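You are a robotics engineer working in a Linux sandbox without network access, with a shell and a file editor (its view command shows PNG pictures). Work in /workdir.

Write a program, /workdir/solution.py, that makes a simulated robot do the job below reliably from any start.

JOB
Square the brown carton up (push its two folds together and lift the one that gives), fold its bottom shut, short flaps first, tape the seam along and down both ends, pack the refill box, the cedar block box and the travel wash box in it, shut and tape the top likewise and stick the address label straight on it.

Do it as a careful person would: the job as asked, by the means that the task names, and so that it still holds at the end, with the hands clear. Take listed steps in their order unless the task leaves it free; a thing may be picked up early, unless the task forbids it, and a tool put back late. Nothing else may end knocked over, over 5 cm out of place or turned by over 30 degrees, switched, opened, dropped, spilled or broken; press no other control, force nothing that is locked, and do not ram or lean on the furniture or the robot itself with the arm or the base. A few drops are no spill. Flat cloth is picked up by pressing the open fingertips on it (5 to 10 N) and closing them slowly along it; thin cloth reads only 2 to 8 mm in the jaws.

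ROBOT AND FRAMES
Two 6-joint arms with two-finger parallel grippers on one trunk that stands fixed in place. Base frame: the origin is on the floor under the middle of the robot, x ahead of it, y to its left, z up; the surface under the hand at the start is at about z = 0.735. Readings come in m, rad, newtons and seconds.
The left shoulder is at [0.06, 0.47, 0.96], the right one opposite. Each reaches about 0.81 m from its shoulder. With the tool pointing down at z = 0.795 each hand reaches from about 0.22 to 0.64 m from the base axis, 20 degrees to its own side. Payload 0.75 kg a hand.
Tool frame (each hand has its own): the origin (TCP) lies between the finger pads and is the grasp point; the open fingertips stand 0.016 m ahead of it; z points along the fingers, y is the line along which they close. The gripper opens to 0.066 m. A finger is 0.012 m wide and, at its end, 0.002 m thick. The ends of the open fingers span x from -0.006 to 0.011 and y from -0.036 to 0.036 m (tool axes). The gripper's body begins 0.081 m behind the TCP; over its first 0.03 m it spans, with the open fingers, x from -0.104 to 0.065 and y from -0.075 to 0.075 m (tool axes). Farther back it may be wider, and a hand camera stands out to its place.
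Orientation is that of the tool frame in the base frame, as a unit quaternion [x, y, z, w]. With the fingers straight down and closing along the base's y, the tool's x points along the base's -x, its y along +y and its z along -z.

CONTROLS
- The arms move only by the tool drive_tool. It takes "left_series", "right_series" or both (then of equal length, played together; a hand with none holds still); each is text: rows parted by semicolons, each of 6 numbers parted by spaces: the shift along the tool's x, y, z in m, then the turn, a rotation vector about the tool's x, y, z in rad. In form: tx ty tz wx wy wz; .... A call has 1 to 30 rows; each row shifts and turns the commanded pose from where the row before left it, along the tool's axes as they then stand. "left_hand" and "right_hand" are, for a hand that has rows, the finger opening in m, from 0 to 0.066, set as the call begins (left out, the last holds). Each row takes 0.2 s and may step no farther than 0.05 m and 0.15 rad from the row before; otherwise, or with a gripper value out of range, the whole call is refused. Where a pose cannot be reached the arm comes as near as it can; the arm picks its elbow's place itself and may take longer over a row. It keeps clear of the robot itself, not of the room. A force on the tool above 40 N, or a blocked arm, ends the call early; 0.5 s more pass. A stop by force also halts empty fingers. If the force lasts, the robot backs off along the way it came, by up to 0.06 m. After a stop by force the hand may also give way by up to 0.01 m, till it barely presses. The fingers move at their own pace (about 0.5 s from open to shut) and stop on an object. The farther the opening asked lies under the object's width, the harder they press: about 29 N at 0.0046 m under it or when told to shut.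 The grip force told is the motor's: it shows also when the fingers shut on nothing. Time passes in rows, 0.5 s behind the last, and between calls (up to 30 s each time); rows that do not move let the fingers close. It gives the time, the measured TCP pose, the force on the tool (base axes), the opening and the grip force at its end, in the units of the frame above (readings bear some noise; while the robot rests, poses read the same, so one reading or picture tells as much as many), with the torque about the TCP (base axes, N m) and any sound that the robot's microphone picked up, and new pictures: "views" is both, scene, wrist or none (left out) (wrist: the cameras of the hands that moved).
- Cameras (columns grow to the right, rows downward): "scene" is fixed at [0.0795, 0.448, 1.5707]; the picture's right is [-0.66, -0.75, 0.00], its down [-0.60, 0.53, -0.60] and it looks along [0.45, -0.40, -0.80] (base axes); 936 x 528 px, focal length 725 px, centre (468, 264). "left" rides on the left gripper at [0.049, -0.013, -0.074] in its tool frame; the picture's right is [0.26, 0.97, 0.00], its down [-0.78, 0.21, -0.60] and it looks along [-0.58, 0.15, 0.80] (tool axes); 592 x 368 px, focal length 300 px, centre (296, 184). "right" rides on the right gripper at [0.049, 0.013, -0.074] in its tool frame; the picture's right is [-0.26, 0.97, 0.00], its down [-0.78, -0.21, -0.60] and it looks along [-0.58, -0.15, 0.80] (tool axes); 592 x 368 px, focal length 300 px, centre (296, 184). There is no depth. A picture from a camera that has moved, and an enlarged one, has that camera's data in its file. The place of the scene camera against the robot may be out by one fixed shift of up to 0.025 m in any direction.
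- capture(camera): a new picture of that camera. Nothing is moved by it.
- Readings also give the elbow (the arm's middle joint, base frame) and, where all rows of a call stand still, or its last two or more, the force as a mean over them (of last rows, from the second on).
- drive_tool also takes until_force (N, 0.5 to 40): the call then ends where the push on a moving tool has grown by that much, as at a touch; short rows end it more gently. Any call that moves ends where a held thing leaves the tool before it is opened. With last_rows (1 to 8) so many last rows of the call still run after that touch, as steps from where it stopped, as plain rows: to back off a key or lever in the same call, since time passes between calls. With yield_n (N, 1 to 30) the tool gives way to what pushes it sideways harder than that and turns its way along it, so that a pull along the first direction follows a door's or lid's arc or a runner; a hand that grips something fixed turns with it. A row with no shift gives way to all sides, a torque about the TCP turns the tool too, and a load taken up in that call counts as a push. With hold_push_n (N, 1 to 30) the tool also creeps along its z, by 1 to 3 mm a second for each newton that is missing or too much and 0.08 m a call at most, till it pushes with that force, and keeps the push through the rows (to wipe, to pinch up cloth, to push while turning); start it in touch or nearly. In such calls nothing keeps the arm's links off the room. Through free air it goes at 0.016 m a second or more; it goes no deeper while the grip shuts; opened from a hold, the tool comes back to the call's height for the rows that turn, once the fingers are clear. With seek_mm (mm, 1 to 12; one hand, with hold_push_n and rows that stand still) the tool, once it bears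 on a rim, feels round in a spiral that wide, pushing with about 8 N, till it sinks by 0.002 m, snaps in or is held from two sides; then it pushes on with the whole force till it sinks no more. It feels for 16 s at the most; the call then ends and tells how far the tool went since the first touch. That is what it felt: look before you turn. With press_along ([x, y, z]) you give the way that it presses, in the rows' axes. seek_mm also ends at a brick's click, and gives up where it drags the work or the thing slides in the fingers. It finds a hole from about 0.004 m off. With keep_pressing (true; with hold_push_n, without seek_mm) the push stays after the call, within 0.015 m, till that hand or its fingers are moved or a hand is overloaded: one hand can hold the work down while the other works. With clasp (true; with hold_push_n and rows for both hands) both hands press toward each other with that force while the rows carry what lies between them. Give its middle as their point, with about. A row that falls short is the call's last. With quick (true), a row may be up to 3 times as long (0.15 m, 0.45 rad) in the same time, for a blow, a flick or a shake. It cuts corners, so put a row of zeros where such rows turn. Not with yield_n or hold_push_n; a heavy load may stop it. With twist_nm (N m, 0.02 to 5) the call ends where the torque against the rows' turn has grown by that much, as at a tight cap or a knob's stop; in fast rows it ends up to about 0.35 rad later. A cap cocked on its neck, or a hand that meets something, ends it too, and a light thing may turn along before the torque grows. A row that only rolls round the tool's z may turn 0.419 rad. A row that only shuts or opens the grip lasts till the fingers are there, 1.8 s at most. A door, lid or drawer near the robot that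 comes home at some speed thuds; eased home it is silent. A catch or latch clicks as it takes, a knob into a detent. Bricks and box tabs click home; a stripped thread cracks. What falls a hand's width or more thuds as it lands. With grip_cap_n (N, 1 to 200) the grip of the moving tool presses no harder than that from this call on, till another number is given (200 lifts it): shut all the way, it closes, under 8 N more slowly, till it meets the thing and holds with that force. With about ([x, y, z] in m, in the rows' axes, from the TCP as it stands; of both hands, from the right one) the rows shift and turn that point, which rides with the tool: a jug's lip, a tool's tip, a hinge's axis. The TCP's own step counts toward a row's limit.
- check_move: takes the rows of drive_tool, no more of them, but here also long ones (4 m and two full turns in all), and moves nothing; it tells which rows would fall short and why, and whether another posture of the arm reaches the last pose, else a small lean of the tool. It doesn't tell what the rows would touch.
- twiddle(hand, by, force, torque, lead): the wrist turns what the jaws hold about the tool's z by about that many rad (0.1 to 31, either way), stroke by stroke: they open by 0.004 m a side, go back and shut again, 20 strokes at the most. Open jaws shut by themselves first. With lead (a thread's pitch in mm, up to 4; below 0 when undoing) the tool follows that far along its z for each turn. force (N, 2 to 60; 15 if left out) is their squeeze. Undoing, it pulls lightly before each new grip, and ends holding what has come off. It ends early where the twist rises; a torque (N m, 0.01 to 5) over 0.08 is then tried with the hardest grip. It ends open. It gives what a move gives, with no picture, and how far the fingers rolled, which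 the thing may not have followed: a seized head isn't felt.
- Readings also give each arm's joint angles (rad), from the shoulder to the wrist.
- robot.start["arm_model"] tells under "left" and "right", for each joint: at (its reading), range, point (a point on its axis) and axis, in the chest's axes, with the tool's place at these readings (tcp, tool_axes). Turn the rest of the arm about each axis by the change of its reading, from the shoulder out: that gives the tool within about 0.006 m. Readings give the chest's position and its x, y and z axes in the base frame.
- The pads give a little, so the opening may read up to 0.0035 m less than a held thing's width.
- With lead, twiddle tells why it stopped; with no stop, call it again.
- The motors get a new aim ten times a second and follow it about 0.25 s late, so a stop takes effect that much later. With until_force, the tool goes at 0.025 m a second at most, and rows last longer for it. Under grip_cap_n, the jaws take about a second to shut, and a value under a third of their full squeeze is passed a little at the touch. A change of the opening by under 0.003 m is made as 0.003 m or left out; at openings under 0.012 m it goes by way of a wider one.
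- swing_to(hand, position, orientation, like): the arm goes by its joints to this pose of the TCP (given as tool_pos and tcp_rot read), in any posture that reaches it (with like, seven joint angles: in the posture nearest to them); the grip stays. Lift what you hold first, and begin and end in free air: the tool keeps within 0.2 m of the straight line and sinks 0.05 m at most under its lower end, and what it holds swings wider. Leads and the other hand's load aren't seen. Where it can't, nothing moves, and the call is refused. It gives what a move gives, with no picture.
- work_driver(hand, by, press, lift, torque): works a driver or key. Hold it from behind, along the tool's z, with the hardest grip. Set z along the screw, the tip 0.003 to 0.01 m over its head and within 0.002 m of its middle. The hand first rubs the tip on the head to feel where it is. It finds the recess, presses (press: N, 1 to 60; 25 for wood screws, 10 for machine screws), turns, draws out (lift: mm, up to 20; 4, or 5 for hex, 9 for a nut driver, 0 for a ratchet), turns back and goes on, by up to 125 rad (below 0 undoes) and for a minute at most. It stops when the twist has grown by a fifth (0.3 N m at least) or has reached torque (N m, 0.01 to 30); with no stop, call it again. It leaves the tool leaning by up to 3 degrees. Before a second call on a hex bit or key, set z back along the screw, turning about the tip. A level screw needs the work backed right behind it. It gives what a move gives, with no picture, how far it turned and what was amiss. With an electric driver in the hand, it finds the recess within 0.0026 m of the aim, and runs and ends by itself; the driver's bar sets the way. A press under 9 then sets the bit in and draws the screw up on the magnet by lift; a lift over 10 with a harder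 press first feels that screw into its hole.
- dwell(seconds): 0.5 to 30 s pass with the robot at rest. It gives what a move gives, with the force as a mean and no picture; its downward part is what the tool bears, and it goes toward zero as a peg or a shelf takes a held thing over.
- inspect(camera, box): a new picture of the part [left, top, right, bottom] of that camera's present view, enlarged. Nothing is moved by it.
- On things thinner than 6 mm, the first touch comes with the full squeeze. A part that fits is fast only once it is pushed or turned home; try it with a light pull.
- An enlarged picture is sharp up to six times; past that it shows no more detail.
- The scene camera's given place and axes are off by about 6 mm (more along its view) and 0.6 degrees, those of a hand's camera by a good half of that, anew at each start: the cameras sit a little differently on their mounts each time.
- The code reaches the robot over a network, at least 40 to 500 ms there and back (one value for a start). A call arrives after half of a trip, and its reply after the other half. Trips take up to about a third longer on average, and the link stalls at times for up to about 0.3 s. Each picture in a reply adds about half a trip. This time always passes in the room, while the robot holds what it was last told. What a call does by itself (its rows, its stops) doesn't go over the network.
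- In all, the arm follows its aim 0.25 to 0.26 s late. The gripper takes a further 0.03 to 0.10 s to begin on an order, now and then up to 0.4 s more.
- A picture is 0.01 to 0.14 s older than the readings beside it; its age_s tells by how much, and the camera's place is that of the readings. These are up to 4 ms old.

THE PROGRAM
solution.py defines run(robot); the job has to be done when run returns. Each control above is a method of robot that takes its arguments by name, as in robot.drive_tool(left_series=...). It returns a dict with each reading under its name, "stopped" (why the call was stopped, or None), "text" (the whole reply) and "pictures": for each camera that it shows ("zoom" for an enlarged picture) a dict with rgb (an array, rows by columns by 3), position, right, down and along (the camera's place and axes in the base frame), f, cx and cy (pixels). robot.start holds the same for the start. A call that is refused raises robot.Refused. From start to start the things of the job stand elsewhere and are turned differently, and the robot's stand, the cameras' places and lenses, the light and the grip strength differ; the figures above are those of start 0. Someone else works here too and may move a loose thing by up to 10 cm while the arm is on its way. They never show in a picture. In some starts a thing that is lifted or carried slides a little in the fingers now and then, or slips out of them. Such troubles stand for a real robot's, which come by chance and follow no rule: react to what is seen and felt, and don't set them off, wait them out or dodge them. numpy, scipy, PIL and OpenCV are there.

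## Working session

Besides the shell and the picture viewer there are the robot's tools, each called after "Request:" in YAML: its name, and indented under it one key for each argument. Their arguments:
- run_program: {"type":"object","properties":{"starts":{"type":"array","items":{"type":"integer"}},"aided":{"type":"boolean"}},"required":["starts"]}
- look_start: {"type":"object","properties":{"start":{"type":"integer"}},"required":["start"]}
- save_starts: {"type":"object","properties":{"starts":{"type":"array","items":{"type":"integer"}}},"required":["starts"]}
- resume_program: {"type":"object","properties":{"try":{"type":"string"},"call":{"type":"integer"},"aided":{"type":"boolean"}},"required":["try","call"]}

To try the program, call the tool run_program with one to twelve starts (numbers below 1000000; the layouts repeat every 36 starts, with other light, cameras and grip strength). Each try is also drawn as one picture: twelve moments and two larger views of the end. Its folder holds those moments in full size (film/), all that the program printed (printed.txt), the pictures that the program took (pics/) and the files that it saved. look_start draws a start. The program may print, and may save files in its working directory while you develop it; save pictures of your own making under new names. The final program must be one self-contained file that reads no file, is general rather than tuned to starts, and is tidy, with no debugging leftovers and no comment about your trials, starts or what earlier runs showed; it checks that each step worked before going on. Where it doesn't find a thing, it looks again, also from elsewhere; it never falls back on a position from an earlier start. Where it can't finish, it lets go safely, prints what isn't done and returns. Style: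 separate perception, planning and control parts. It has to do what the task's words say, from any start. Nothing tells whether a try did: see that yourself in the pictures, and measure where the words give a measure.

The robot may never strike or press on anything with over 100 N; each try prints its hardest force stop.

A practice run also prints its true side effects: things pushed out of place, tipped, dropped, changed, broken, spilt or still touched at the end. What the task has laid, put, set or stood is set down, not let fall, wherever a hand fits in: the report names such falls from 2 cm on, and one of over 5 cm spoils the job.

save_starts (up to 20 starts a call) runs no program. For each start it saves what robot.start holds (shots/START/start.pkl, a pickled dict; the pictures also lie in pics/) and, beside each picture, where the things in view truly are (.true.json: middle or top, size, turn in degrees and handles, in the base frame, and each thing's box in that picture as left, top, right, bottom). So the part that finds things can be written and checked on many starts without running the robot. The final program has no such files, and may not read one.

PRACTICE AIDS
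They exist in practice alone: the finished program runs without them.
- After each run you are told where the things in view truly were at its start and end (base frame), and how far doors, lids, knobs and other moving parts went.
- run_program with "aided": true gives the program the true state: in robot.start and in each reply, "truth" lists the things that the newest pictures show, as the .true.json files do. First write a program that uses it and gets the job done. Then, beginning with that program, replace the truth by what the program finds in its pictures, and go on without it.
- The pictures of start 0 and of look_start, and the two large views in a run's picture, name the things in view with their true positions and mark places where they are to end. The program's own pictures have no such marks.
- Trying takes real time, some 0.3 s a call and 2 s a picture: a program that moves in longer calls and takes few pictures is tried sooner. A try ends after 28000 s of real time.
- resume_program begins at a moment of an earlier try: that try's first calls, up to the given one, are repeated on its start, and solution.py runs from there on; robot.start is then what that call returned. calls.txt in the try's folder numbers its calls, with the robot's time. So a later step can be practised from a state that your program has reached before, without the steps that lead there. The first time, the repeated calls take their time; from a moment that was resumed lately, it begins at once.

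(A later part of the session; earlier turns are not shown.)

```bash
cd /workdir && cat src/c_vision.py
```

```text
# ----------------------------------------------------------------------------
# Perception: pictures, and one estimate of the things and of the robot's own errors
# ----------------------------------------------------------------------------
def ramp(value, low, high):
    return np.clip((value - low) / (high - low), 0, 1)


def log_colours(rgb):
    """Warmth (red over blue), greenness and brightness of each pixel."""
    red, green, blue = np.log(cv2.split(rgb + 4))
    return np.dstack([red - blue, green - (red + blue) / 2, (red + green + blue) / 3])


def colour_map(colours, name):
    """How much each pixel looks like the named colour, given its colours against the table's."""
    warm, green, bright = cv2.split(colours)
    if name == "white":
        return ramp(bright, 0.15, 0.3) * ramp(-np.abs(warm), -0.48, -0.38)
    if name == "dark":
        return ramp(-bright, 0.45, 0.75)
    if name == "card":
        return ramp(warm, 0.28, 0.42) * ramp(green, -0.18, -0.1) * ramp(-green, -0.35, -0.28)
    if name == "green":
        return ramp(green, 0.1, 0.18) * ramp(2 * green - warm, 0.05, 0.2) * ramp(bright, -1.6, -1.3)
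    if name == "blue":
        return ramp(-warm, 0.2, 0.35) * np.maximum(ramp(bright, -0.8, -0.5), ramp(-warm, 0.55, 0.7))
    red = ramp(-green, 0.1, 0.2) * ramp(warm, 0.25, 0.45) * ramp(bright, -1.9, -1.6)
    return red if name == "red" else np.maximum(red, ramp(warm, 0.85, 1.05))


def sample(image, points):
    return cv2.remap(image, points.astype(np.float32), None, cv2.INTER_LINEAR,
                     borderMode=cv2.BORDER_REPLICATE)


def paint(canvas, outlines):
    for corners in outlines:
        hull = cv2.convexHull(np.clip(corners * 8, -2e5, 2e5).astype(np.int32))
        cv2.fillConvexPoly(canvas, hull, 1, shift=3)
    return canvas


class View:
    """One picture: its camera, its colours, and what the robot hides in it."""

    NEAR = 0.02

    def __init__(self, picture, camera, joints):
        self.camera = camera
        self.rgb = cv2.GaussianBlur(picture["rgb"].astype(np.float32), (0, 0), 0.7)
        self.size = self.rgb.shape[:2]
        self.focal, self.centre = picture["f"], vec(picture["cx"], picture["cy"]) - 0.5
        self.given = Pose(vec(*picture["position"]), frame(vec(*picture["along"]), vec(*picture["right"])))
        self.joints = joints.get(camera)
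        if self.joints is not None:
            tool = tool_pose(camera, self.joints)
            self.mount = Pose(tool.R.T @ (self.given.p - tool.p), tool.R.T @ self.given.R)
        self.colours = log_colours(self.rgb)
        self.robot = np.zeros(self.size, np.uint8)

    def pose(self, errors):
        """The camera's true pose for the given errors of its mount and of its arm."""
        if self.joints is None:
            return Pose(self.given.p + errors[:3], turn(errors[3:6]) @ self.given.R)
        tool = tool_pose(self.camera, self.joints + errors[6:12] + errors[12:])
        return Pose(tool.p + tool.R @ (self.mount.p + errors[:3]),
                    tool.R @ turn(errors[3:6]) @ self.mount.R)

    def project(self, pose, points):
        """Pixels and depths of points."""
        local = (points - pose.p) @ pose.R
        depth = np.maximum(local[..., 2:], self.NEAR)
        return self.centre + self.focal * local[..., :2] / depth, depth[..., 0]

    def table_colour(self, pose):
        """Median colour of the bare table top, or None if too little of it shows."""
        grid = np.mgrid[0.26:0.7:0.008, -0.5:0.6:0.008].reshape(2, -1).T
        pixels, depth = self.project(pose, np.c_[grid, np.full(len(grid), TABLE)])
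        shown = (pixels > 0).all(1) & (pixels < self.size[::-1]).all(1) & (depth > self.NEAR)
        if shown.sum() < 100:
            return None
        colours = sample(self.colours, pixels[None, shown])[0]
        grey = (np.abs(colours[:, 0] - 0.06) < 0.25) & (np.abs(colours[:, 1] - 0.02) < 0.12)
        colours = colours[grey & (colours[:, 2] > np.log(70))]
        return np.median(colours, 0) if len(colours) > 100 else None

    def cover_balls(self, pose, centres, radii):
        pixels, depth = self.project(pose, centres)
        for pixel, distance, radius in zip(pixels, depth, radii):
            if distance > radius + self.NEAR:
                size = self.focal * (radius + 0.012) / distance
                cv2.circle(self.robot, tuple(int(v) for v in pixel), int(size), 1, -1)

    def cover_solid(self, pose, corners):
        """Marks what a convex solid hides; the part of it behind the camera is cut off."""
        depth = (corners - pose.p) @ pose.R[:, 2] - self.NEAR
        cuts = [a + (b - a) * da / (da - db) for a, da in zip(corners, depth) if da > 0
                for b, db in zip(corners, depth) if db <= 0]
        if depth.max() > 0:
            paint(self.robot, [self.project(pose, np.vstack([corners[depth > 0], *cuts]))[0]])


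class Fit:
    """Fits a thing's outline to a picture. The unknowns are in standard deviations of the estimate."""

    def __init__(self, view, thing, mean, root, camera_size, in_front):
        self.view, self.thing, self.mean, self.root, self.split = view, thing, mean, root, camera_size
        self.cuts = np.cumsum([len(part) for part in thing.parts(mean[camera_size:])])[:-1]
        self.millimetre = view.focal * 0.001 / np.median(self.corners(np.zeros(len(mean)))[1])
        self.like = colour_map(view.colours, thing.colour)
        if thing.name in BOX_SIZES:
            size = 2 * int(12 * self.millimetre) + 3
            beside = cv2.dilate(cv2.blur(self.like, (3, 3)), np.ones((size, size), np.uint8))
            self.like = np.maximum(self.like, beside * colour_map(view.colours, "white"))
        dark = (view.colours[..., 2] < -1.0) & (thing.colour not in ("white", "dark"))
        self.hidden = (((view.robot > 0) | dark) & (self.like < 0.5) | in_front).astype(np.float32)

    def corners(self, unknowns):
        state = self.mean + self.root @ unknowns
        points = np.vstack(self.thing.parts(state[self.split:]))
        return self.view.project(self.view.pose(state[:self.split]), points)

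    def slopes(self, unknowns):
        """How the corners' pixels move with each unknown."""
        here = self.corners(unknowns)[0]
        return np.stack([self.corners(unknowns + 1e-3 * step)[0] - here
                         for step in np.eye(len(unknowns))], -1) / 1e-3

    def search(self, random):
        """Rough fit: the pose whose silhouette best covers the thing's colour and nothing else."""
        unknowns = np.zeros(len(self.mean))
        slopes = self.slopes(unknowns)
        _, spread, modes = np.linalg.svd(slopes.reshape(-1, len(unknowns)), full_matrices=False)
        spread = spread / np.sqrt(len(slopes))
        modes, spread = modes[spread > 0.7], spread[spread > 0.7]
        if not len(spread):
            return unknowns
        extent = np.ptp(self.corners(unknowns)[0], axis=0).max()
        scale = min(1, max(70 / extent, 0.12))
        like, hidden = (cv2.resize(image, None, fx=scale, fy=scale, interpolation=cv2.INTER_AREA)
                        for image in (self.like, self.hidden))
        inside, around = (2 * like - 1) * (1 - hidden), ramp(like, 0.3, 1) * (1 - hidden)

        def cover(weights):
            pixels = (self.corners(weights @ modes)[0] + 0.5) * scale - 0.5
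            return paint(np.zeros(like.shape, np.uint8), np.split(pixels, self.cuts))

        area = max(cover(0 * spread).sum(), 0.1 * (extent * scale) ** 2)

        def score(weights):
            mask = cover(weights)
            ring = cv2.dilate(mask, np.ones((9, 9), np.uint8)) - mask
            fit = np.vdot(inside, mask) - np.vdot(around, ring)
            return 60 * fit / area - 0.5 * weights @ weights

        count = int(np.clip(np.prod(np.maximum(8 * spread[:3] / extent, 1)) * 60, 80, 1500))
        tried = [0 * spread] + list(random.standard_normal((count, len(spread))))
        ranked = [(score(weights), weights) for weights in tried]
        for step in np.geomspace(min(spread[0], extent / 3), 0.7 / scale, 12):
            ranked = sorted(ranked, key=lambda entry: -entry[0])[:12]
            for index in random.integers(12, size=60) * random.integers(1, 3, size=60) // 2:
                weights = ranked[index][1] + random.standard_normal(len(spread)) * np.minimum(
                    0.6, step / spread) * (random.random(len(spread)) < 0.6)
                ranked.append((score(weights), weights))
        return max(ranked, key=lambda entry: entry[0])[1] @ modes

    def outline(self, pixels, depth):
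        """Points on the silhouette: the two corners each lies between, its place and its normal."""
        parts = np.split(np.arange(len(pixels)), self.cuts)
        filled = paint(np.zeros(self.view.size, np.uint8), [pixels[part] for part in parts])
        found = []
        for part in parts:
            hull = part[cv2.convexHull(pixels[part].astype(np.float32), returnPoints=False)[:, 0]]
            for first, second in zip(hull, np.roll(hull, -1)):
                edge = pixels[second] - pixels[first]
                length = np.hypot(*edge)
                if length > 1 and min(depth[first], depth[second]) > View.NEAR:
                    count = int(min(length / 4, 400)) + 1
                    found += [(first, second, (i + 0.5) / count, edge[1] / length, -edge[0] / length,
                               length / count) for i in range(count)]
        found = np.reshape(found, (-1, 6))
        first, second = found[:, :2].T.astype(int)
        share, normal, length = found[:, 2:3], found[:, 3:5], found[:, 5]
        points = pixels[first] * (1 - share) + pixels[second] * share
        keep = (points > 5).all(1) & (points < np.array(self.view.size[::-1]) - 6).all(1)
        if keep.any():
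            keep &= sample(filled.astype(np.float32), (points + 1.8 * normal)[None])[0] < 0.3
        return first[keep], second[keep], share[keep], points[keep], normal[keep], length[keep]

    def edges(self, points, normals, span):
        """Distance along each normal to the thing's edge, whether one is there, and whether it would show."""
        steps = np.arange(-span - 4, span + 5)
        line = points[:, None] + steps[:, None] * normals[:, None]
        rgb, like, hidden = (sample(image, line) for image in (self.view.rgb, self.like, self.hidden))

        def at(values, shift):
            return values[:, 4 + shift:len(steps) - 4 + shift]

        slope = np.linalg.norm(at(rgb, 1) - at(rgb, -1), axis=-1)
        contrast = (at(like, -2) + at(like, -3) - at(like, 2) - at(like, 3)) / 2
        covered = np.maximum(at(hidden, 3), at(hidden, 4))
        merit = np.sqrt(slope) * ramp(contrast, 0.15, 0.5) * (1 - covered)
        best = np.argmax((merit * np.exp(-(steps[4:-4] / span) ** 2))[:, 1:-1], 1) + 1
        rows = np.arange(len(points))
        before, peak, after = (slope[rows, best + shift] for shift in (-1, 0, 1))
        fine = np.clip((after - before) / 2 / np.maximum(2 * peak - before - after, 1e-3), -1, 1)
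        return best - span + fine, merit[rows, best] > 1.5, covered[:, span] < 0.5

    def refine(self, unknowns):
        """Fine fit to the edges. Gives the unknowns, their precision, and the share of the outline found."""
        noise = np.hypot(0.4, 0.7 * self.millimetre)
        precision = np.eye(len(unknowns))
        for span in np.geomspace(4 + 10 * self.millimetre, 3 + 2 * self.millimetre, 6).astype(int):
            first, second, share, points, normal, length = self.outline(*self.corners(unknowns))
            if len(points) < 10:
                return unknowns, precision, 0
            offset, found, shown = self.edges(points, normal, span)
            slopes = self.slopes(unknowns)
            rows = np.einsum("nc,ncu->nu", normal, slopes[first] * (1 - share[..., None])
                             + slopes[second] * share[..., None])
            step = np.zeros(len(unknowns))
            for tolerance in np.geomspace(span / 2, 1.5 * noise, 5):
                trust = found / (1 + ((offset - rows @ step) / tolerance) ** 2) ** 2
                weight = trust * length / (10 + 25 * self.millimetre) / noise ** 2
                precision = np.eye(len(unknowns)) + rows.T @ (rows * weight[:, None])
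                step = np.linalg.solve(precision, rows.T @ (weight * offset) - unknowns)
            unknowns = unknowns + step
        matched = length @ (found & (np.abs(offset - rows @ step) < 2.5 * noise))
        return unknowns, precision, matched / max(length @ (shown | found), 80 * self.millimetre, 30)


class Estimate:
    """One Gaussian belief over named groups of unknowns."""

    def __init__(self):
        self.mean, self.cov, self.index = np.zeros(0), np.zeros((0, 0)), {}

    def __getitem__(self, name):
        return self.mean[self.index[name]]

    def spread(self, name):
        return np.sqrt(self.cov.diagonal()[self.index[name]])

    def set(self, name, mean, spread):
        """Replaces what is known of a group."""
        if name not in self.index:
            self.index[name] = len(self.mean) + np.arange(len(spread))
            self.mean, self.cov = np.pad(self.mean, (0, len(spread))), np.pad(self.cov, (0, len(spread)))
        ids = self.index[name]
        self.mean[ids] = mean
        self.cov[ids, :] = self.cov[:, ids] = 0
        self.loosen(name, spread)

    def loosen(self, name, spread):
        ids = self.index[name]
        self.cov[ids, ids] += np.square(spread)

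    def part(self, names):
        """Indices, mean and a square root of the covariance of some groups."""
        ids = np.concatenate([self.index[name] for name in names])
        return ids, self.mean[ids], np.linalg.cholesky(self.cov[np.ix_(ids, ids)] + 1e-12 * np.eye(len(ids)))

    def learn(self, ids, root, unknowns, precision):
        gain = np.linalg.solve(root, self.cov[ids]).T
        self.mean = self.mean + gain @ unknowns
        self.cov = self.cov - gain @ (np.eye(len(ids)) - np.linalg.inv(precision)) @ gain.T


# Where each thing is looked for: ranges of x and y, and the yaw with its spread.
REGIONS = {"flat carton": ((0.1, 0.7), (-0.4, 0.35), -np.pi / 2, 0.4),
           "leaflet": ((0.6, 0.95), (-0.3, 0.3), -np.pi / 2, 0.15),
           "gun": ((0.2, 0.7), (-0.7, -0.15), -1.2, 0.4),
           "label": ((0.35, 0.8), (-0.6, -0.12), 0, 0.45),
           **{name: ((0.2, 0.8), (-0.2, 0.6), 0, 1.0) for name in BOX_SIZES}}
# How far a joint may stand from its reading: all the time, and besides that from posture to posture.
JOINT_OFFSET = vec(0.02, 0.012, 0.014, 0.05, 0.03, 0.04)
PLAY = vec(0.0015, 0.0015, 0.002, 0.004, 0.004, 0.004)


class World:
    """Where the things are, and how the cameras and the arms differ from what the robot tells."""

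    def __init__(self):
        self.random = np.random.default_rng(1)
        self.estimate = Estimate()
        self.table = {}
        self.estimate.set("scene", 0, np.r_[[0.014] * 3, [0.01] * 3])
        for hand in HANDS:
            self.estimate.set(hand, 0, np.r_[[0.0035] * 3, [0.005] * 3, JOINT_OFFSET])
            self.estimate.set(hand + " play", 0, PLAY)
        self.carton = Carton()
        things = [flat_carton(), leaflet(), tape_gun(), label_on_feeder(), *map(small_box, BOX_SIZES)]
        self.things = {thing.name: thing for thing in things + [self.carton, label_on_carton(), Fingers()]}
        self.known, self.sought = set(), set(REGIONS)
        for thing in things:
            self.estimate.set(thing.name, 0, np.ones(3))

    def camera_groups(self, camera):
        return [camera] if camera == "scene" else [camera, camera + " play"]

    def camera_pose(self, view):
        return view.pose(self.estimate.part(self.camera_groups(view.camera))[1])

    def true_joints(self, hand, motors):
        return motors + self.estimate[hand][6:]

    def place(self, name):
        return self.things[name].pose(self.estimate[name])

    def parts(self, name):
        return self.things[name].parts(self.estimate[name])

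    def corners(self, name):
        return self.things[name].corners(self.estimate[name])

    def view(self, picture, camera, joints, openings):
        """Prepares a picture that was taken with the arms at the given readings."""
        view = View(picture, camera, joints)
        if camera in HANDS:
            self.estimate.set(camera + " play", 0, PLAY)
            for wedge in finger_wedges(openings[camera], 0.0015):
                view.cover_solid(Pose(view.mount.p + self.estimate[camera][:3], view.mount.R), wedge)
        pose = self.camera_pose(view)
        for hand in HANDS:
            if hand != camera:
                view.cover_balls(pose, *arm_balls(hand, joints[hand], openings[hand]))
        view.cover_solid(pose, block(vec(0.5, 1.4, 0.05), vec(-0.08, 0, 0.795)))
        table = view.table_colour(pose)
        if table is not None:
            self.table[camera] = table
        view.colours = view.colours - self.table.get(camera, vec(0.06, 0.02, np.log(130))).astype(np.float32)
        return view

    def in_front(self, view, name):
        """Pixels where another thing stands before this one."""
        pose = self.camera_pose(view)
        mask = np.zeros(view.size, np.uint8)
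        if name in REGIONS and "carton" in self.known and self.carton.stance != "lying":
            paint(mask, [view.project(pose, part)[0] for part in self.parts("carton")])
        return mask > 0

    def find_fingers(self, view, opening):
        """Learns from the open fingers in a hand's picture how the camera sits on the hand."""
        view = copy.copy(view)
        view.given, view.joints, view.robot = view.mount, None, np.zeros_like(view.robot)
        self.estimate.set("fingers", opening, [0.0002])
        found = self.find(view, "fingers")
        self.known.discard("fingers")
        return found

    def seen_inside(self, view, name):
        """How large a patch of a box's colour shows in the open carton, as a share of the box's top."""
        pose = self.camera_pose(view)
        pixels, depth = view.project(pose, np.vstack(self.parts("carton")[4:8]))
        patch = paint(np.zeros(view.size, np.uint8), [pixels]) & (colour_map(view.colours, BOX_COLOURS[name]) > 0.5)
        return patch.sum() * ((depth.max() + 0.1) / view.focal) ** 2 / BOX_SIZES[name][:2].prod()

    def patch(self, view, centre, normal, size):
        """Colours on a patch of the carton that is given from the middle of its top; none if it does not show."""
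        camera, (origin, rotation) = self.camera_pose(view), self.place("carton")
        grid = np.mgrid[-0.5:0.5:15j, -0.5:0.5:15j].reshape(2, -1).T * size
        local = centre + grid @ np.array([np.cross(Y, normal), Y])
        points = origin + (carton_middle(self.carton.stance) + LONG_HINGE + CARD) * Z + local @ rotation.T
        pixels, depth = view.project(camera, points)
        shown = ((pixels > 2).all(1) & (pixels < vec(*view.size[::-1]) - 3).all(1) & (depth > View.NEAR)
                 & (sample(view.robot, pixels[None])[0] == 0))
        if shown.mean() < 0.6 or unit(camera.p - points.mean(0)) @ rotation @ normal < 0.25:
            return None
        return sample(view.colours, pixels[None, shown])[0]

    def seam_is_shut(self, view):
        """Whether the middle of the top shows as even card, with no more than a slit in it."""
        colours = self.patch(view, 0.01 * X, Z, vec(0.04, 0.04))
        if colours is None:
            return False
        dev("  seam", np.percentile(colours[:, 2] - np.median(colours[:, 2]), [5, 10, 15, 25, 75, 90]), np.median(colours, 0))
        return bool((np.abs(colours[:, 2] - np.median(colours[:, 2])) < 0.35).mean() > 0.82
                    and colour_map(colours[None], "card").mean() > 0.7)

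    def tape_contrast(self, view):
        """For each tape spot that shows: how much redder it is than the card beside it."""
        def redness(centre, normal):
            colours = self.patch(view, centre, normal, vec(0.01, 0.02))
            return None if colours is None else np.median(colours[:, 0] / 2 - colours[:, 1])

        found = {}
        for spot, (centre, normal) in enumerate(TAPE_SPOTS):
            middle, *sides = (redness(centre + across * Y, normal) for across in (0, -0.05, 0.05))
            sides = [side for side in sides if side is not None]
            if middle is not None and sides:
                found[spot] = middle - np.mean(sides)
        return found

    def shown(self, view, name):
        """The share of a thing that should show; one that fills half of the picture counts as whole."""
        pose = self.camera_pose(view)
        outlines = [pixels for pixels, depth in (view.project(pose, part) for part in self.parts(name))
                    if depth.max() > View.NEAR]
        if not outlines:
            return 0
        areas = [cv2.contourArea(cv2.convexHull(pixels.astype(np.float32))) for pixels in [np.vstack(outlines)] + outlines]
        free = paint(np.zeros(view.size, np.uint8), outlines) & (view.robot == 0) & ~self.in_front(view, name)
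        return free.sum() / max(min(areas[0], sum(areas[1:]), 0.5 * free.size), 1)

    def see(self, view, name):
        """Finds a thing where it is expected, or else anywhere in the picture."""
        if name in self.known:
            shown = self.shown(view, name)
            if shown > 0.25 and self.find(view, name):
                return True
            if shown < 0.5:
                return False
        return self.discover(view, name)

    def discover(self, view, name):
        """Looks for a thing wherever it may lie, starting from the patches of its colour."""
        thing, pose, state = self.things[name], self.camera_pose(view), self.estimate[name].copy()
        x_range, y_range, yaw, yaw_spread = REGIONS.get(name) or (
            state[0] + vec(-0.25, 0.25), state[1] + vec(-0.25, 0.25), state[2], 0.3)
        taken = np.zeros(view.size, np.uint8)
        for other in self.known - {name}:
            paint(taken, [view.project(pose, part)[0] for part in self.parts(other)])
        mask = (colour_map(view.colours, thing.colour) > 0.5) & (cv2.dilate(taken, np.ones((7, 7))) == 0)
        rows, columns = np.nonzero(cv2.morphologyEx(mask.astype(np.uint8), cv2.MORPH_OPEN, np.ones((2, 2))))
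        rays = np.c_[(np.c_[columns, rows] - view.centre) / view.focal, np.ones(len(rows))] @ pose.R.T
        rays = rays[rays[:, 2] < -0.1]
        corners = np.vstack(thing.shape(state))
        middle, size = corners.mean(0), np.ptp(corners, axis=0).max()
        points = pose.p + rays * ((TABLE + middle[2] - pose.p[2]) / rays[:, 2:])
        points = points[(points[:, 0] > x_range[0]) & (points[:, 0] < x_range[1])
                        & (points[:, 1] > y_range[0]) & (points[:, 1] < y_range[1])]
        saved = self.estimate.mean.copy(), self.estimate.cov.copy(), set(self.known), set(self.sought)
        for _ in range(3):
            if len(points) < 30:
                break
            some = points[::len(points) // 400 + 1]
            seed = some[np.argmax((np.linalg.norm(some - some[:, None], axis=-1) < 0.45 * size).sum(1))]
            near = np.linalg.norm(points - seed, axis=1) < 0.6 * size
            state[:3] = np.r_[(points[near].mean(0) - spin(2, yaw) @ middle)[:2], yaw]
            self.estimate.set(name, state, np.r_[[0.01 + 0.15 * size] * 2, yaw_spread, self.estimate.spread(name)[3:]])
            if self.find(view, name) and self.shown(view, name) > 0.5:
                return True
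            self.estimate.mean, self.estimate.cov, self.known, self.sought = copy.deepcopy(saved)
            points = points[~near]
        return False

    def find(self, view, name):
        """Fits a thing to a picture and learns from it; tells whether it was found."""
        groups = self.camera_groups(view.camera)
        ids, mean, root = self.estimate.part(groups + [name])
        fit = Fit(view, self.things[name], mean, root, len(ids) - len(self.estimate[name]),
                  self.in_front(view, name))
        unknowns, precision, share = fit.refine(fit.search(self.random))
        dev_fit(self, name, fit, unknowns, share)
        if share < 0.55 or unknowns @ unknowns > 30:
            return False
        self.estimate.learn(ids, root, unknowns, precision)
        self.known.add(name)
        self.sought.discard(name)
        return True
```

```bash
cd /workdir && cat src/d_plan.py src/e_poses.py
```

```text
# ----------------------------------------------------------------------------
# Planning: free ways for the arms, and places to look from
# ----------------------------------------------------------------------------
Obstacle = namedtuple("Obstacle", "pose low high")
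BASE_FRAME = Pose(np.zeros(3), np.eye(3))
FURNITURE = [Obstacle(BASE_FRAME, vec(-2, -2, 0), vec(2, 2, TABLE)),
             Obstacle(BASE_FRAME, vec(-2, -2, 0), vec(0.17, 2, 0.82)),
             Obstacle(BASE_FRAME, vec(-2, -2, 0), vec(2, -0.7, 3))]
SOUGHT_HEIGHT = (0.08, 0.27)
JOINT_COST = vec(1.5, 1.5, 1.2, 0.6, 0.8, 0.4)
HAND_CAMERA = {hand: Pose(vec(0.049, 0.013 * side, -0.074),
                          frame(vec(-0.58, -0.15 * side, 0.8), vec(-0.26 * side, 0.97, 0)))
               for hand, side in MIRROR.items()}


def joint_line(start, end, step):
    count = int(np.abs((end - start) * JOINT_COST).max() / step) + 1
    return np.linspace(start, end, count + 1)


def around(pose, corners):
    local = (corners - pose.p) @ pose.R
    return Obstacle(pose, local.min(0), local.max(0))


def room(hand, centres, radii, obstacles):
    """Least distance of an arm's balls from the obstacles, and of its hand from its own base."""
    centres, radii = centres[..., 2:, :], radii[2:]
    base = np.linalg.norm(centres - SHOULDER[hand] + 0.06 * Z, axis=-1) - 0.1
    gaps = [np.where(np.arange(len(radii)) > 7, base, 1)]
    for pose, low, high in obstacles:
        local = (centres - pose.p) @ pose.R
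        outside = np.maximum(low - local, local - high)
        gaps.append(np.linalg.norm(np.maximum(outside, 0), axis=-1) + np.minimum(outside.max(-1), 0))
    return (np.min(gaps, 0) - radii).min(-1)


class Planner:
    def __init__(self, world, arms):
        self.world, self.arms = world, arms
        self.random = np.random.default_rng(2)

    def obstacles(self, ignore):
        found = list(FURNITURE)
        for name in self.world.sought:
            x_range, y_range = REGIONS[name][:2]
            found.append(Obstacle(BASE_FRAME, *np.c_[x_range, y_range, (0, TABLE + SOUGHT_HEIGHT[name == "leaflet"])]))
        for name in sorted(self.world.known.difference(ignore)):
            pose, corners = self.world.place(name), self.world.corners(name)
            if name == "leaflet":
                face = Pose((corners[0] + corners[2]) / 2, frame(corners[1] - corners[0], pose.R[:, 0]))
                found.append(Obstacle(face, vec(-0.21, 0, 0), vec(0.21, 0.3, 0.297)))
            elif name == "gun":
                found += [around(pose, pose.p + part @ pose.R.T) for part in self.world.things[name].pieces]
            else:
                found.append(around(pose, corners))
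        return found

    def clearance(self, hand, joints, ignore=()):
        """Least distance of an arm, and of what it holds, from everything else, for each posture."""
        arm, other = self.arms[hand], self.arms[OTHER[hand]]
        centres, radii = arm_balls(hand, np.atleast_2d(joints), arm.opening, arm.held)
        others, sizes = arm_balls(other.hand, other.joints, other.opening, other.held)
        apart = (np.linalg.norm(centres[:, :, None] - others, axis=-1) - sizes).min(-1) - radii
        return np.minimum(room(hand, centres, radii, self.obstacles(ignore)), apart.min(-1) - 0.01)

    def can_take(self, hand, pose, opening, obstacles, margin=0.003):
        """Whether an arm by itself can comfortably take a pose."""
        joints = postures(hand, pose)[0]
        return (reach(hand, pose) < 0.593 and joint_margin(joints) > 0.1 and joints[4] > 0.25
                and room(hand, *arm_balls(hand, joints, opening), obstacles) > margin)

    def route(self, hand, start, end, ignore=(), margin=0.035):
        """Postures between which the arm may move by its joints, the last one being `end`."""
        ends = np.array([start, end])
        tight = self.clearance(hand, ends, ignore) - 0.004

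        def free(first, second):
            line = joint_line(first, second, 0.05)
            away = np.abs((line[:, None] - ends) * JOINT_COST).max(-1)
            needed = np.minimum((tight + 0.06 * away).min(1), margin)
            return bool((self.clearance(hand, line, ignore) > needed).all())

        def length(*stops):
            return np.linalg.norm(np.diff(stops, axis=0) * JOINT_COST, axis=1).sum()

        if free(start, end):
            return [end]
        for spread in (0.3, 0.5, 0.8):
            share = np.clip(self.random.uniform(-0.3, 1.3, (600, 1)), 0, 1)
            vias = start + share * (end - start) + self.random.normal(0, spread, (600, 6)) * (
                self.random.uniform(0.3, 1, (600, 1)))
            vias = np.clip(vias, JOINT_LOW + 0.3, JOINT_HIGH - 0.3)
            if min(start[4], end[4]) > 0:
                vias[:, 4] = np.maximum(vias[:, 4], 0.25)
            vias = sorted(vias[self.clearance(hand, vias, ignore) > margin],
                          key=lambda via: length(start, via, end))[:150]
            firsts, lasts = [], []
            for via in vias:
                reached, leads = free(start, via), free(via, end)
                if reached and leads:
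                    return [via, end]
                firsts += [via] * reached
                lasts += [via] * leads
            for first, last in sorted(((a, b) for a in firsts[:12] for b in lasts[:12]),
                                      key=lambda pair: length(start, *pair, end)):
                if free(first, last):
                    return [first, last, end]
        raise Failed(f"there is no free way for the {hand} arm")

    def viewpoint(self, hand, points, near, distance, loose, side):
        """A free posture, as like `near` as may be, in which the hand's camera shows the points from that side."""
        mount = HAND_CAMERA[hand]

        def cost(joints):
            tool = tool_pose(hand, joints)
            local = ((points - tool.p[:, None]) @ tool.R - mount.p) @ mount.R
            depth = np.maximum(local[..., 2], 0.02)
            across, down = local[..., 0] / depth, local[..., 1] / depth
            beyond = (np.maximum(np.abs(across) - 0.8, 0) + np.maximum(-down - 0.5, 0)
                      + np.maximum(down + 0.15 - 0.35 * ramp(-np.abs(across), -0.4, -0.2), 0))
            sight = tool.p + tool.R @ mount.p - points.mean(0)
            aside = np.linalg.norm(side) - sight @ side / np.linalg.norm(sight, axis=1)
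            return (12 * aside + 12 * np.minimum(beyond, 1.5).mean(1) + 3 * np.log(depth.mean(1) / distance) ** 2
                    + np.square((joints - near) * JOINT_COST).sum(1) / loose
                    + 300 * np.maximum(0.045 - self.clearance(hand, joints), 0)
                    + 20 * np.maximum(0.3 - joints[:, 4] * np.sign(near[4]), 0))

        best = near[None]
        for spread in np.geomspace(0.6, 0.04, 9):
            tried = best[self.random.integers(len(best), size=250)] + self.random.normal(0, spread, (250, 6))
            tried = np.clip(np.vstack([best, tried]), JOINT_LOW + vec(0.15, 0.15, 0.55, 0.15, 0.15, 0.15),
                            JOINT_HIGH - 0.15)
            best = tried[np.argsort(cost(tried))[:15]]
        return best[0]


# ----------------------------------------------------------------------------
# Planning: hand poses for each piece of work
# ----------------------------------------------------------------------------
DOWN = frame(-Z, -X)
PARKED = {"left": Pose(vec(0.27, 0.6, 1.08), DOWN), "right": Pose(vec(0.26, -0.55, 1.1), DOWN)}
# Where the standing carton is worked on (x, y, yaw): both arms reach all of its seam there.
WORK_SPOT = {"bottom up": vec(0.345, -0.035, np.radians(-34.5)), "upright": vec(0.355, 0, np.radians(-33))}
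LEFT_FOLD, RIGHT_FOLD = -0.11, 0.26
ROLLER_RADIUS = 0.012
# The gun in the tool frame, once it has sagged to its stop in the jaws.
GUN_IN_HAND = Pose(vec(0.045, -0.017, 0.036), frame(swing(-Z, X, 49.5), swing(X, Z, 49.5)))
ROLLER_IN_HAND = GUN_IN_HAND.p + GUN_IN_HAND.R @ GUN_ROLLER
GUN_BALLS = [np.r_[GUN_IN_HAND.p + GUN_IN_HAND.R @ vec(x, y, 0), radius] for x, y, radius in (
    (0.035, 0.01, 0.062), (0.1, -0.02, 0.042), (0.135, -0.045, 0.036), (-0.125, -0.017, 0.03))]
GUN_HANDLE = 0.023

# How a box is held: the tool's lean along it and across it, and how far the tips are behind its middle.
Grasp = namedtuple("Grasp", "lean roll offset")
MOVING_GRASPS = sorted((Grasp(lean, roll, 0) for lean in range(-35, 56, 5) for roll in range(-20, 21, 5)),
                       key=lambda grasp: abs(grasp.lean - 15) + 2.5 * abs(grasp.roll))
# How a box goes in: its grasp, the rail's place along the carton, and the height of what it rests on.
Packing = namedtuple("Packing", "grasp rail floor")
PACKING = {"refill box": Packing(Grasp(-5, 0, -0.025), -0.022, 0.008),
           "travel wash box": Packing(Grasp(22, 0, 0.008), 0.012, 0.008),
           "cedar block box": Packing(Grasp(15, 0, 0), -0.028, 0.048)}
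# How the label is taken: the tool's pitch, which of its sides is up, and the wrist's posture.
LabelHold = namedtuple("LabelHold", "pitch side flipped")
LABEL_DEPTH, LABEL_ACROSS = 0.019, -0.035


def chisel(inward, tilt, x_near, lean=0):
    """Points down and by `tilt` along `inward`, closes in that plane, and leans toward its x by `lean`."""
    side = np.cross(Z, inward)
    return frame(swing(-Z, inward, tilt), side * np.sign(side @ x_near)) @ spin(1, -np.radians(lean))


def slanted(forward, lean):
    """Points down and by `lean` along `forward`, and closes across that plane."""
    return frame(swing(-Z, forward, lean), -forward)


def backed_off(pose, distance):
    return shifted(pose, -distance * pose.R[:, 2])


def box_pose(state, grasp):
    """The tool's pose on a box that lies at (x, y, yaw)."""
    forward, roll = heading(state[2]), np.radians(grasp.roll)
    tips = vec(state[0], state[1], TABLE + 0.014 + 0.012 * abs(np.sin(roll))) - grasp.offset * forward
    return tips_at(tips, slanted(forward, grasp.lean) @ spin(0, roll))


def gun_grasp(place):
    """The tool's pose on the handle of the lying gun."""
    forward = place.R[:, 0]
    pointing = swing(-Z, forward, 35)
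    return Pose(place.p + place.R @ vec(-0.058, -0.017, GUN_HEIGHT) + 0.008 * pointing, frame(pointing, forward))


def label_grasp(place, hold, depth, height):
    """The tool's pose with its tips `depth` past the free edge of the label and `height` over it."""
    forward, side = place.R[:, 0], place.R[:, 1]
    tips = place.p + (depth - LABEL_SIZE[0] / 2) * forward + (LABEL_HEIGHT + height) * Z
    return tips_at(tips, frame(swing(forward, -Z, hold.pitch), -hold.side * side))


class Site:
    """The carton's axes on the table, and hand poses that are given in them."""

    def __init__(self, state, stance="lying"):
        self.state, self.stance = vec(*state[:3]), stance
        self.centre, self.along = vec(state[0], state[1], TABLE), heading(state[2])
        self.across = np.cross(Z, self.along)
        self.short_hinge = carton_middle(stance) + SHORT_HINGE
        self.long_hinge = carton_middle(stance) + LONG_HINGE
        self.top = self.long_hinge + CARD

    def at(self, along, across, height):
        return self.centre + along * self.along + across * self.across + height * Z

    def local(self, point):
        return (point - self.centre) @ np.column_stack([self.along, self.across, Z])

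    def area(self, along, across):
        return np.array([self.at(a, b, 0) for a in along for b in across])

    def solid(self):
        """The standing carton, with its long flaps half shut, as an obstacle."""
        half = vec(HALF_LENGTH + CARD, HALF_WIDTH + CARD, self.top + 0.05)
        return Obstacle(Pose(self.centre, spin(2, self.state[2])), -half, half)

    def toward(self, other, share):
        return Site(self.state + share * (other.state - self.state), self.stance)

    def drag_finger(self, hand, height):
        """The shut fingers on top of the flat carton, near the fold on their own side."""
        tips = self.at(LEFT_FOLD + 0.03 if hand == "left" else RIGHT_FOLD - 0.03, -0.045, height)
        return tips_at(tips, slanted(unit(flat(tips - SHOULDER[hand])), 8))

    def fold_finger(self, hand, along, height, tilt=25):
        """On a fold of the flat carton: the shut left fingers, or the outer one of the open right hand."""
        inward = -MIRROR[hand] * self.along
        spread = WIDE_OPEN / 2 * swing(inward, Z, tilt) * (hand == "right")
        return tips_at(self.at(along, 0, height) + spread, chisel(inward, tilt, -X))

    def flap_pinch(self, hinge, pitch, lean=28):
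        """On the middle of a long flap that points to the robot at a pitch of 0, and up at 90."""
        to_hinge = swing(self.across, -Z, pitch)
        return Pose(hinge - 0.053 * to_hinge, frame(swing(to_hinge, self.along, lean), -self.along))

    def short_flap_pad(self, hand, angle, radius, gap, tilt, opening):
        """The pad of the outer finger on the outside of a short flap that is folded by `angle`."""
        inward = -MIRROR[hand] * self.along
        pad = (self.at(MIRROR[hand] * (HALF_LENGTH + CARD / 2), 0, self.short_hinge)
               + radius * swing(Z, inward, angle) + gap * swing(-inward, Z, angle))
        return tips_at(pad + opening / 2 * swing(inward, Z, tilt), self.over_end(hand, tilt))

    def over_end(self, hand, tilt):
        return chisel(-MIRROR[hand] * self.along, tilt, -MIRROR[hand] * self.across, 13 * (hand == "right"))

    def astride_end(self, hand, inset, height):
        """The open fingers astride an end wall."""
        tips = self.at(MIRROR[hand] * (HALF_LENGTH + CARD / 2 - inset), 0.012, self.short_hinge + height)
        return tips_at(tips, self.over_end(hand, 0))

    def end_pinch(self, side, angle):
        """On the near end of the front (-1) or back (1) long flap, which is folded by `angle`."""
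        flap = swing(Z, -side * self.across, angle)
        tips = self.at(0.021 - HALF_LENGTH, side * (HALF_WIDTH + CARD / 2), self.long_hinge) + 0.05 * flap
        return tips_at(tips, frame(swing(-flap, self.along, 67), flap))

    def long_flap_press(self, side, angle, height=0.0):
        """The shut right fingers on the front (-1) or back (1) long flap."""
        inward = -side * self.across
        tips = (self.at(0.03, side * HALF_WIDTH, self.long_hinge + height) + 0.055 * swing(Z, inward, angle)
                + CARD * swing(-inward, Z, angle))
        return tips_at(tips, chisel(self.across, 12, self.along, 5))

    def astride_seam(self, along, across, height, lean=35):
        """The left hand from the near end, one finger on each long flap."""
        return tips_at(self.at(along, across, self.top + height), frame(swing(-Z, self.along, lean), self.along))

    def side_hold(self, along, across, height):
        """The left hand from behind the carton, out of the tape gun's way."""
        return tips_at(self.at(along, across, self.top + height), frame(swing(-Z, -self.across, 45), Z))

    def roller(self, along, height, lean, roll=0):
        """The right hand with the gun's roller on the seam; the handle leans back by `lean`."""
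        forward, back = swing(-Z, -self.along, lean), swing(self.along, -Z, lean)
        gun = turn(np.radians(roll) * back) @ frame(np.cross(forward, back), forward)
        orientation = gun @ GUN_IN_HAND.R.T
        return Pose(self.at(along, 0, self.top + height) - orientation @ ROLLER_IN_HAND, orientation)

    def clasp(self, hand, height, turned, gap=0.0):
        """Shut fingers on the middle of a long wall, rolled with the carton."""
        inward = MIRROR[hand] * self.across
        roll = np.radians(MIRROR[hand] * (turned + (88 if hand == "left" else -92)))
        return tips_at(self.at(0, 0, height) - (HALF_WIDTH + CARD + gap) * inward,
                       frame(swing(inward, -Z, 10), -Z) @ spin(2, roll))

    def inside(self, slew, lean, along, height):
        """The left hand along the open carton's diagonal, given by the middle of the gripper's rail."""
        orientation = slanted(swing(self.along, -self.across, slew), lean)
        return Pose(self.at(along, 0, height) + 0.091 * orientation[:, 2], orientation)

    def label_hold(self, hold, along, height):
        """The right hand with the label over the front flap; it is centred at an `along` of zero."""
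        tips = self.at(along + LABEL_SIZE[0] / 2 - LABEL_DEPTH, LABEL_ACROSS, self.top + height)
        return tips_at(tips, frame(swing(-self.along, -Z, 28), hold.side * self.across))


class Layout:
    """Decides where the things have to lie for the work, and how to take them."""

    def __init__(self, world, planner):
        self.world, self.planner = world, planner

    def others(self, *names):
        return [self.world.corners(name) for name in sorted(self.world.known.difference(names))]

    def gun_place(self, home, stance):
        """The place nearest to its home where the gun can be taken beside the standing carton."""
        obstacles = self.planner.obstacles(["gun", "carton"]) + [Site(WORK_SPOT[stance], stance).solid()]
        gun, others = self.world.things["gun"], self.others("gun", "carton", "flat carton")
        shifts = itertools.product(np.arange(-0.06, 0.061, 0.01), np.arange(-0.1, 0.011, 0.01),
                                   np.radians(np.arange(-15, 16, 5)))
        for shift in sorted(shifts, key=lambda shift: np.linalg.norm(vec(1, 1, 0.15) * shift)):
            state = home + shift
            corners, moved = gun.corners(state), np.linalg.norm(shift) > 1e-3
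            if moved and (corners[:, 0].min() < 0.25 or corners[:, 1].min() < -0.67
                          or min(footprint_gap(corners, other) for other in others) < 0.02):
                continue
            if self.planner.can_take("right", gun_grasp(gun.pose(state)), 0.055, obstacles[1:], 0.015):
                return state
        return home

    def label_hold(self):
        """The flattest way of taking the label that leaves the hand room and lets it reach the carton."""
        obstacles, place = self.planner.obstacles(["label"]), self.world.place("label")
        site = Site(self.world.estimate["carton"], "upright")

        def merit(hold):
            poses = [label_grasp(place, hold, *stop) for stop in ((-0.015, 0.01), (LABEL_DEPTH, 0), (0, 0.08))]
            joints = np.array([postures("right", pose)[hold.flipped] for pose in poses])
            sticking = postures("right", site.label_hold(hold, 0, 0.01))[0]
            free = min(room("right", *arm_balls("right", joints, 0.02), obstacles).min(), 0.012)
            margin = min(joint_margin(joints), joint_margin(sticking), np.abs(joints[:, 4]).min(), 0.2)
            return 100 * free + 10 * margin - 0.01 * hold.pitch - 0.1 * hold.flipped + 0.02 * hold.side

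        return max((LabelHold(*hold) for hold in itertools.product(range(16, 37, 4), (1, -1), (0, 1))), key=merit)

    def flat_place(self):
        """The nearest place for the flat carton at which both hands can work on its folds."""
        here, gun = self.world.estimate["flat carton"], self.world.corners("gun")
        places = [vec(*place) for place in itertools.product(
            np.arange(0.4, 0.461, 0.01), np.arange(0.03, 0.151, 0.01), np.radians(np.arange(-98, -83, 2)))]
        places.sort(key=lambda place: np.linalg.norm(vec(1, 1, 0.2) * (place - here)))
        obstacles = self.planner.obstacles(["flat carton", *BOX_SIZES])[len(FURNITURE):]
        for place in places:
            site = Site(place)
            finger = postures("right", site.fold_finger("right", RIGHT_FOLD + 0.016, 0))[0]
            if (footprint_gap(site.area((0, RIGHT_FOLD), (-0.14, 0.14)), gun) > 0.015
                    and room("right", *arm_balls("right", finger, WIDE_OPEN), obstacles) > 0.004):
                return place
        return places[0]

    def work_areas(self):
        """The parts of the table that have to be free of boxes, each with its margin."""
        upright = Site(WORK_SPOT["upright"])
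        areas = [(Site(spot).area((-0.113, 0.113), (-0.078, 0.078)), 0.04) for spot in WORK_SPOT.values()]
        areas.append((upright.area((-0.04, 0.04), (0, 0.2)), 0.02))
        if "flat carton" in self.world.known:
            place = self.flat_place()
            swept = np.vstack([self.world.corners("flat carton"), self.world.things["flat carton"].corners(place)])
            areas += [(swept, 0.012), (Site(place).area((LEFT_FOLD - 0.08, 0), (-0.035, 0.035)), 0.01)]
        return areas

    def in_the_way(self, name):
        corners = self.world.corners(name)
        return any(footprint_gap(corners, area) < margin for area, margin in self.work_areas())

    def box_holds(self, hand, state, grasps, obstacles):
        """The box's states, seen from either end, and the grasps in which a hand can take it."""
        for grasp in grasps:
            ends = [state + vec(0, 0, half) for half in (0, np.pi)]
            for end in sorted(ends, key=lambda end: abs(postures(hand, box_pose(end, grasp))[0][5])):
                pose = box_pose(end, grasp)
                if all(self.planner.can_take(hand, shifted(pose, lift * Z), WIDE_OPEN, obstacles)
                       for lift in (0, 0.06)):
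                    yield end, grasp

    def packing_obstacles(self, name):
        if "carton" in self.world.known:
            return self.planner.obstacles([name])
        return self.planner.obstacles([name, "flat carton"]) + [Site(WORK_SPOT["upright"], "upright").solid()]

    def packing_hold(self, name):
        return next(self.box_holds("left", self.world.estimate[name], [PACKING[name].grasp],
                                   self.packing_obstacles(name)), None)

    def box_move(self, name):
        """The hand, the box's state, the grasp and the new place for carrying a box elsewhere."""
        obstacles = self.planner.obstacles([name])
        for hand in HANDS:
            holds = list(self.box_holds(hand, self.world.estimate[name], MOVING_GRASPS, obstacles))
            for end, grasp in holds[::len(holds) // 10 + 1]:
                place = self.box_place(name, hand, end, grasp)
                if place is not None:
                    return hand, end, grasp, place
        raise Failed(f"there is no way to move the {name}")

    def box_place(self, name, hand, state, grasp):
        """A free place for a box: one to pack it from, or one to pass it on to the left hand."""
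        obstacles, box = self.planner.obstacles([name]), self.world.things[name]
        if hand == "left":
            areas = self.work_areas() + [(corners, 0.04) for corners in self.others(name, "flat carton")]
            next_grasps, next_obstacles = [PACKING[name].grasp], self.packing_obstacles(name)
        else:
            areas = [(corners, 0.005) for corners in self.others(name)]
            next_grasps, next_obstacles = MOVING_GRASPS[::3], obstacles
        places = [vec(*place) for place in itertools.product(
            np.arange(0.3, 0.61, 0.02), np.arange(-0.1, 0.51, 0.02), np.radians(np.arange(-120, 121, 15)))]
        for place in sorted(places, key=lambda place: np.linalg.norm(place[:2] - state[:2])
                            + 0.05 * abs(wrap(place[2] - state[2]))):
            corners, outward = box.corners(place), unit(flat(place - SHOULDER["left"]))
            if (corners[:, 0].min() > 0.26
                    and all(footprint_gap(corners, area) > margin + 0.015 for area, margin in areas)
                    and all(self.planner.can_take(hand, shifted(box_pose(place, grasp), lift * Z), WIDE_OPEN, obstacles)
                            for lift in (0, 0.06))
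                    and all(any(self.box_holds("left", place + spare * outward, next_grasps, next_obstacles))
                            for spare in (0.015, -0.015))):
                return place
        return None
```

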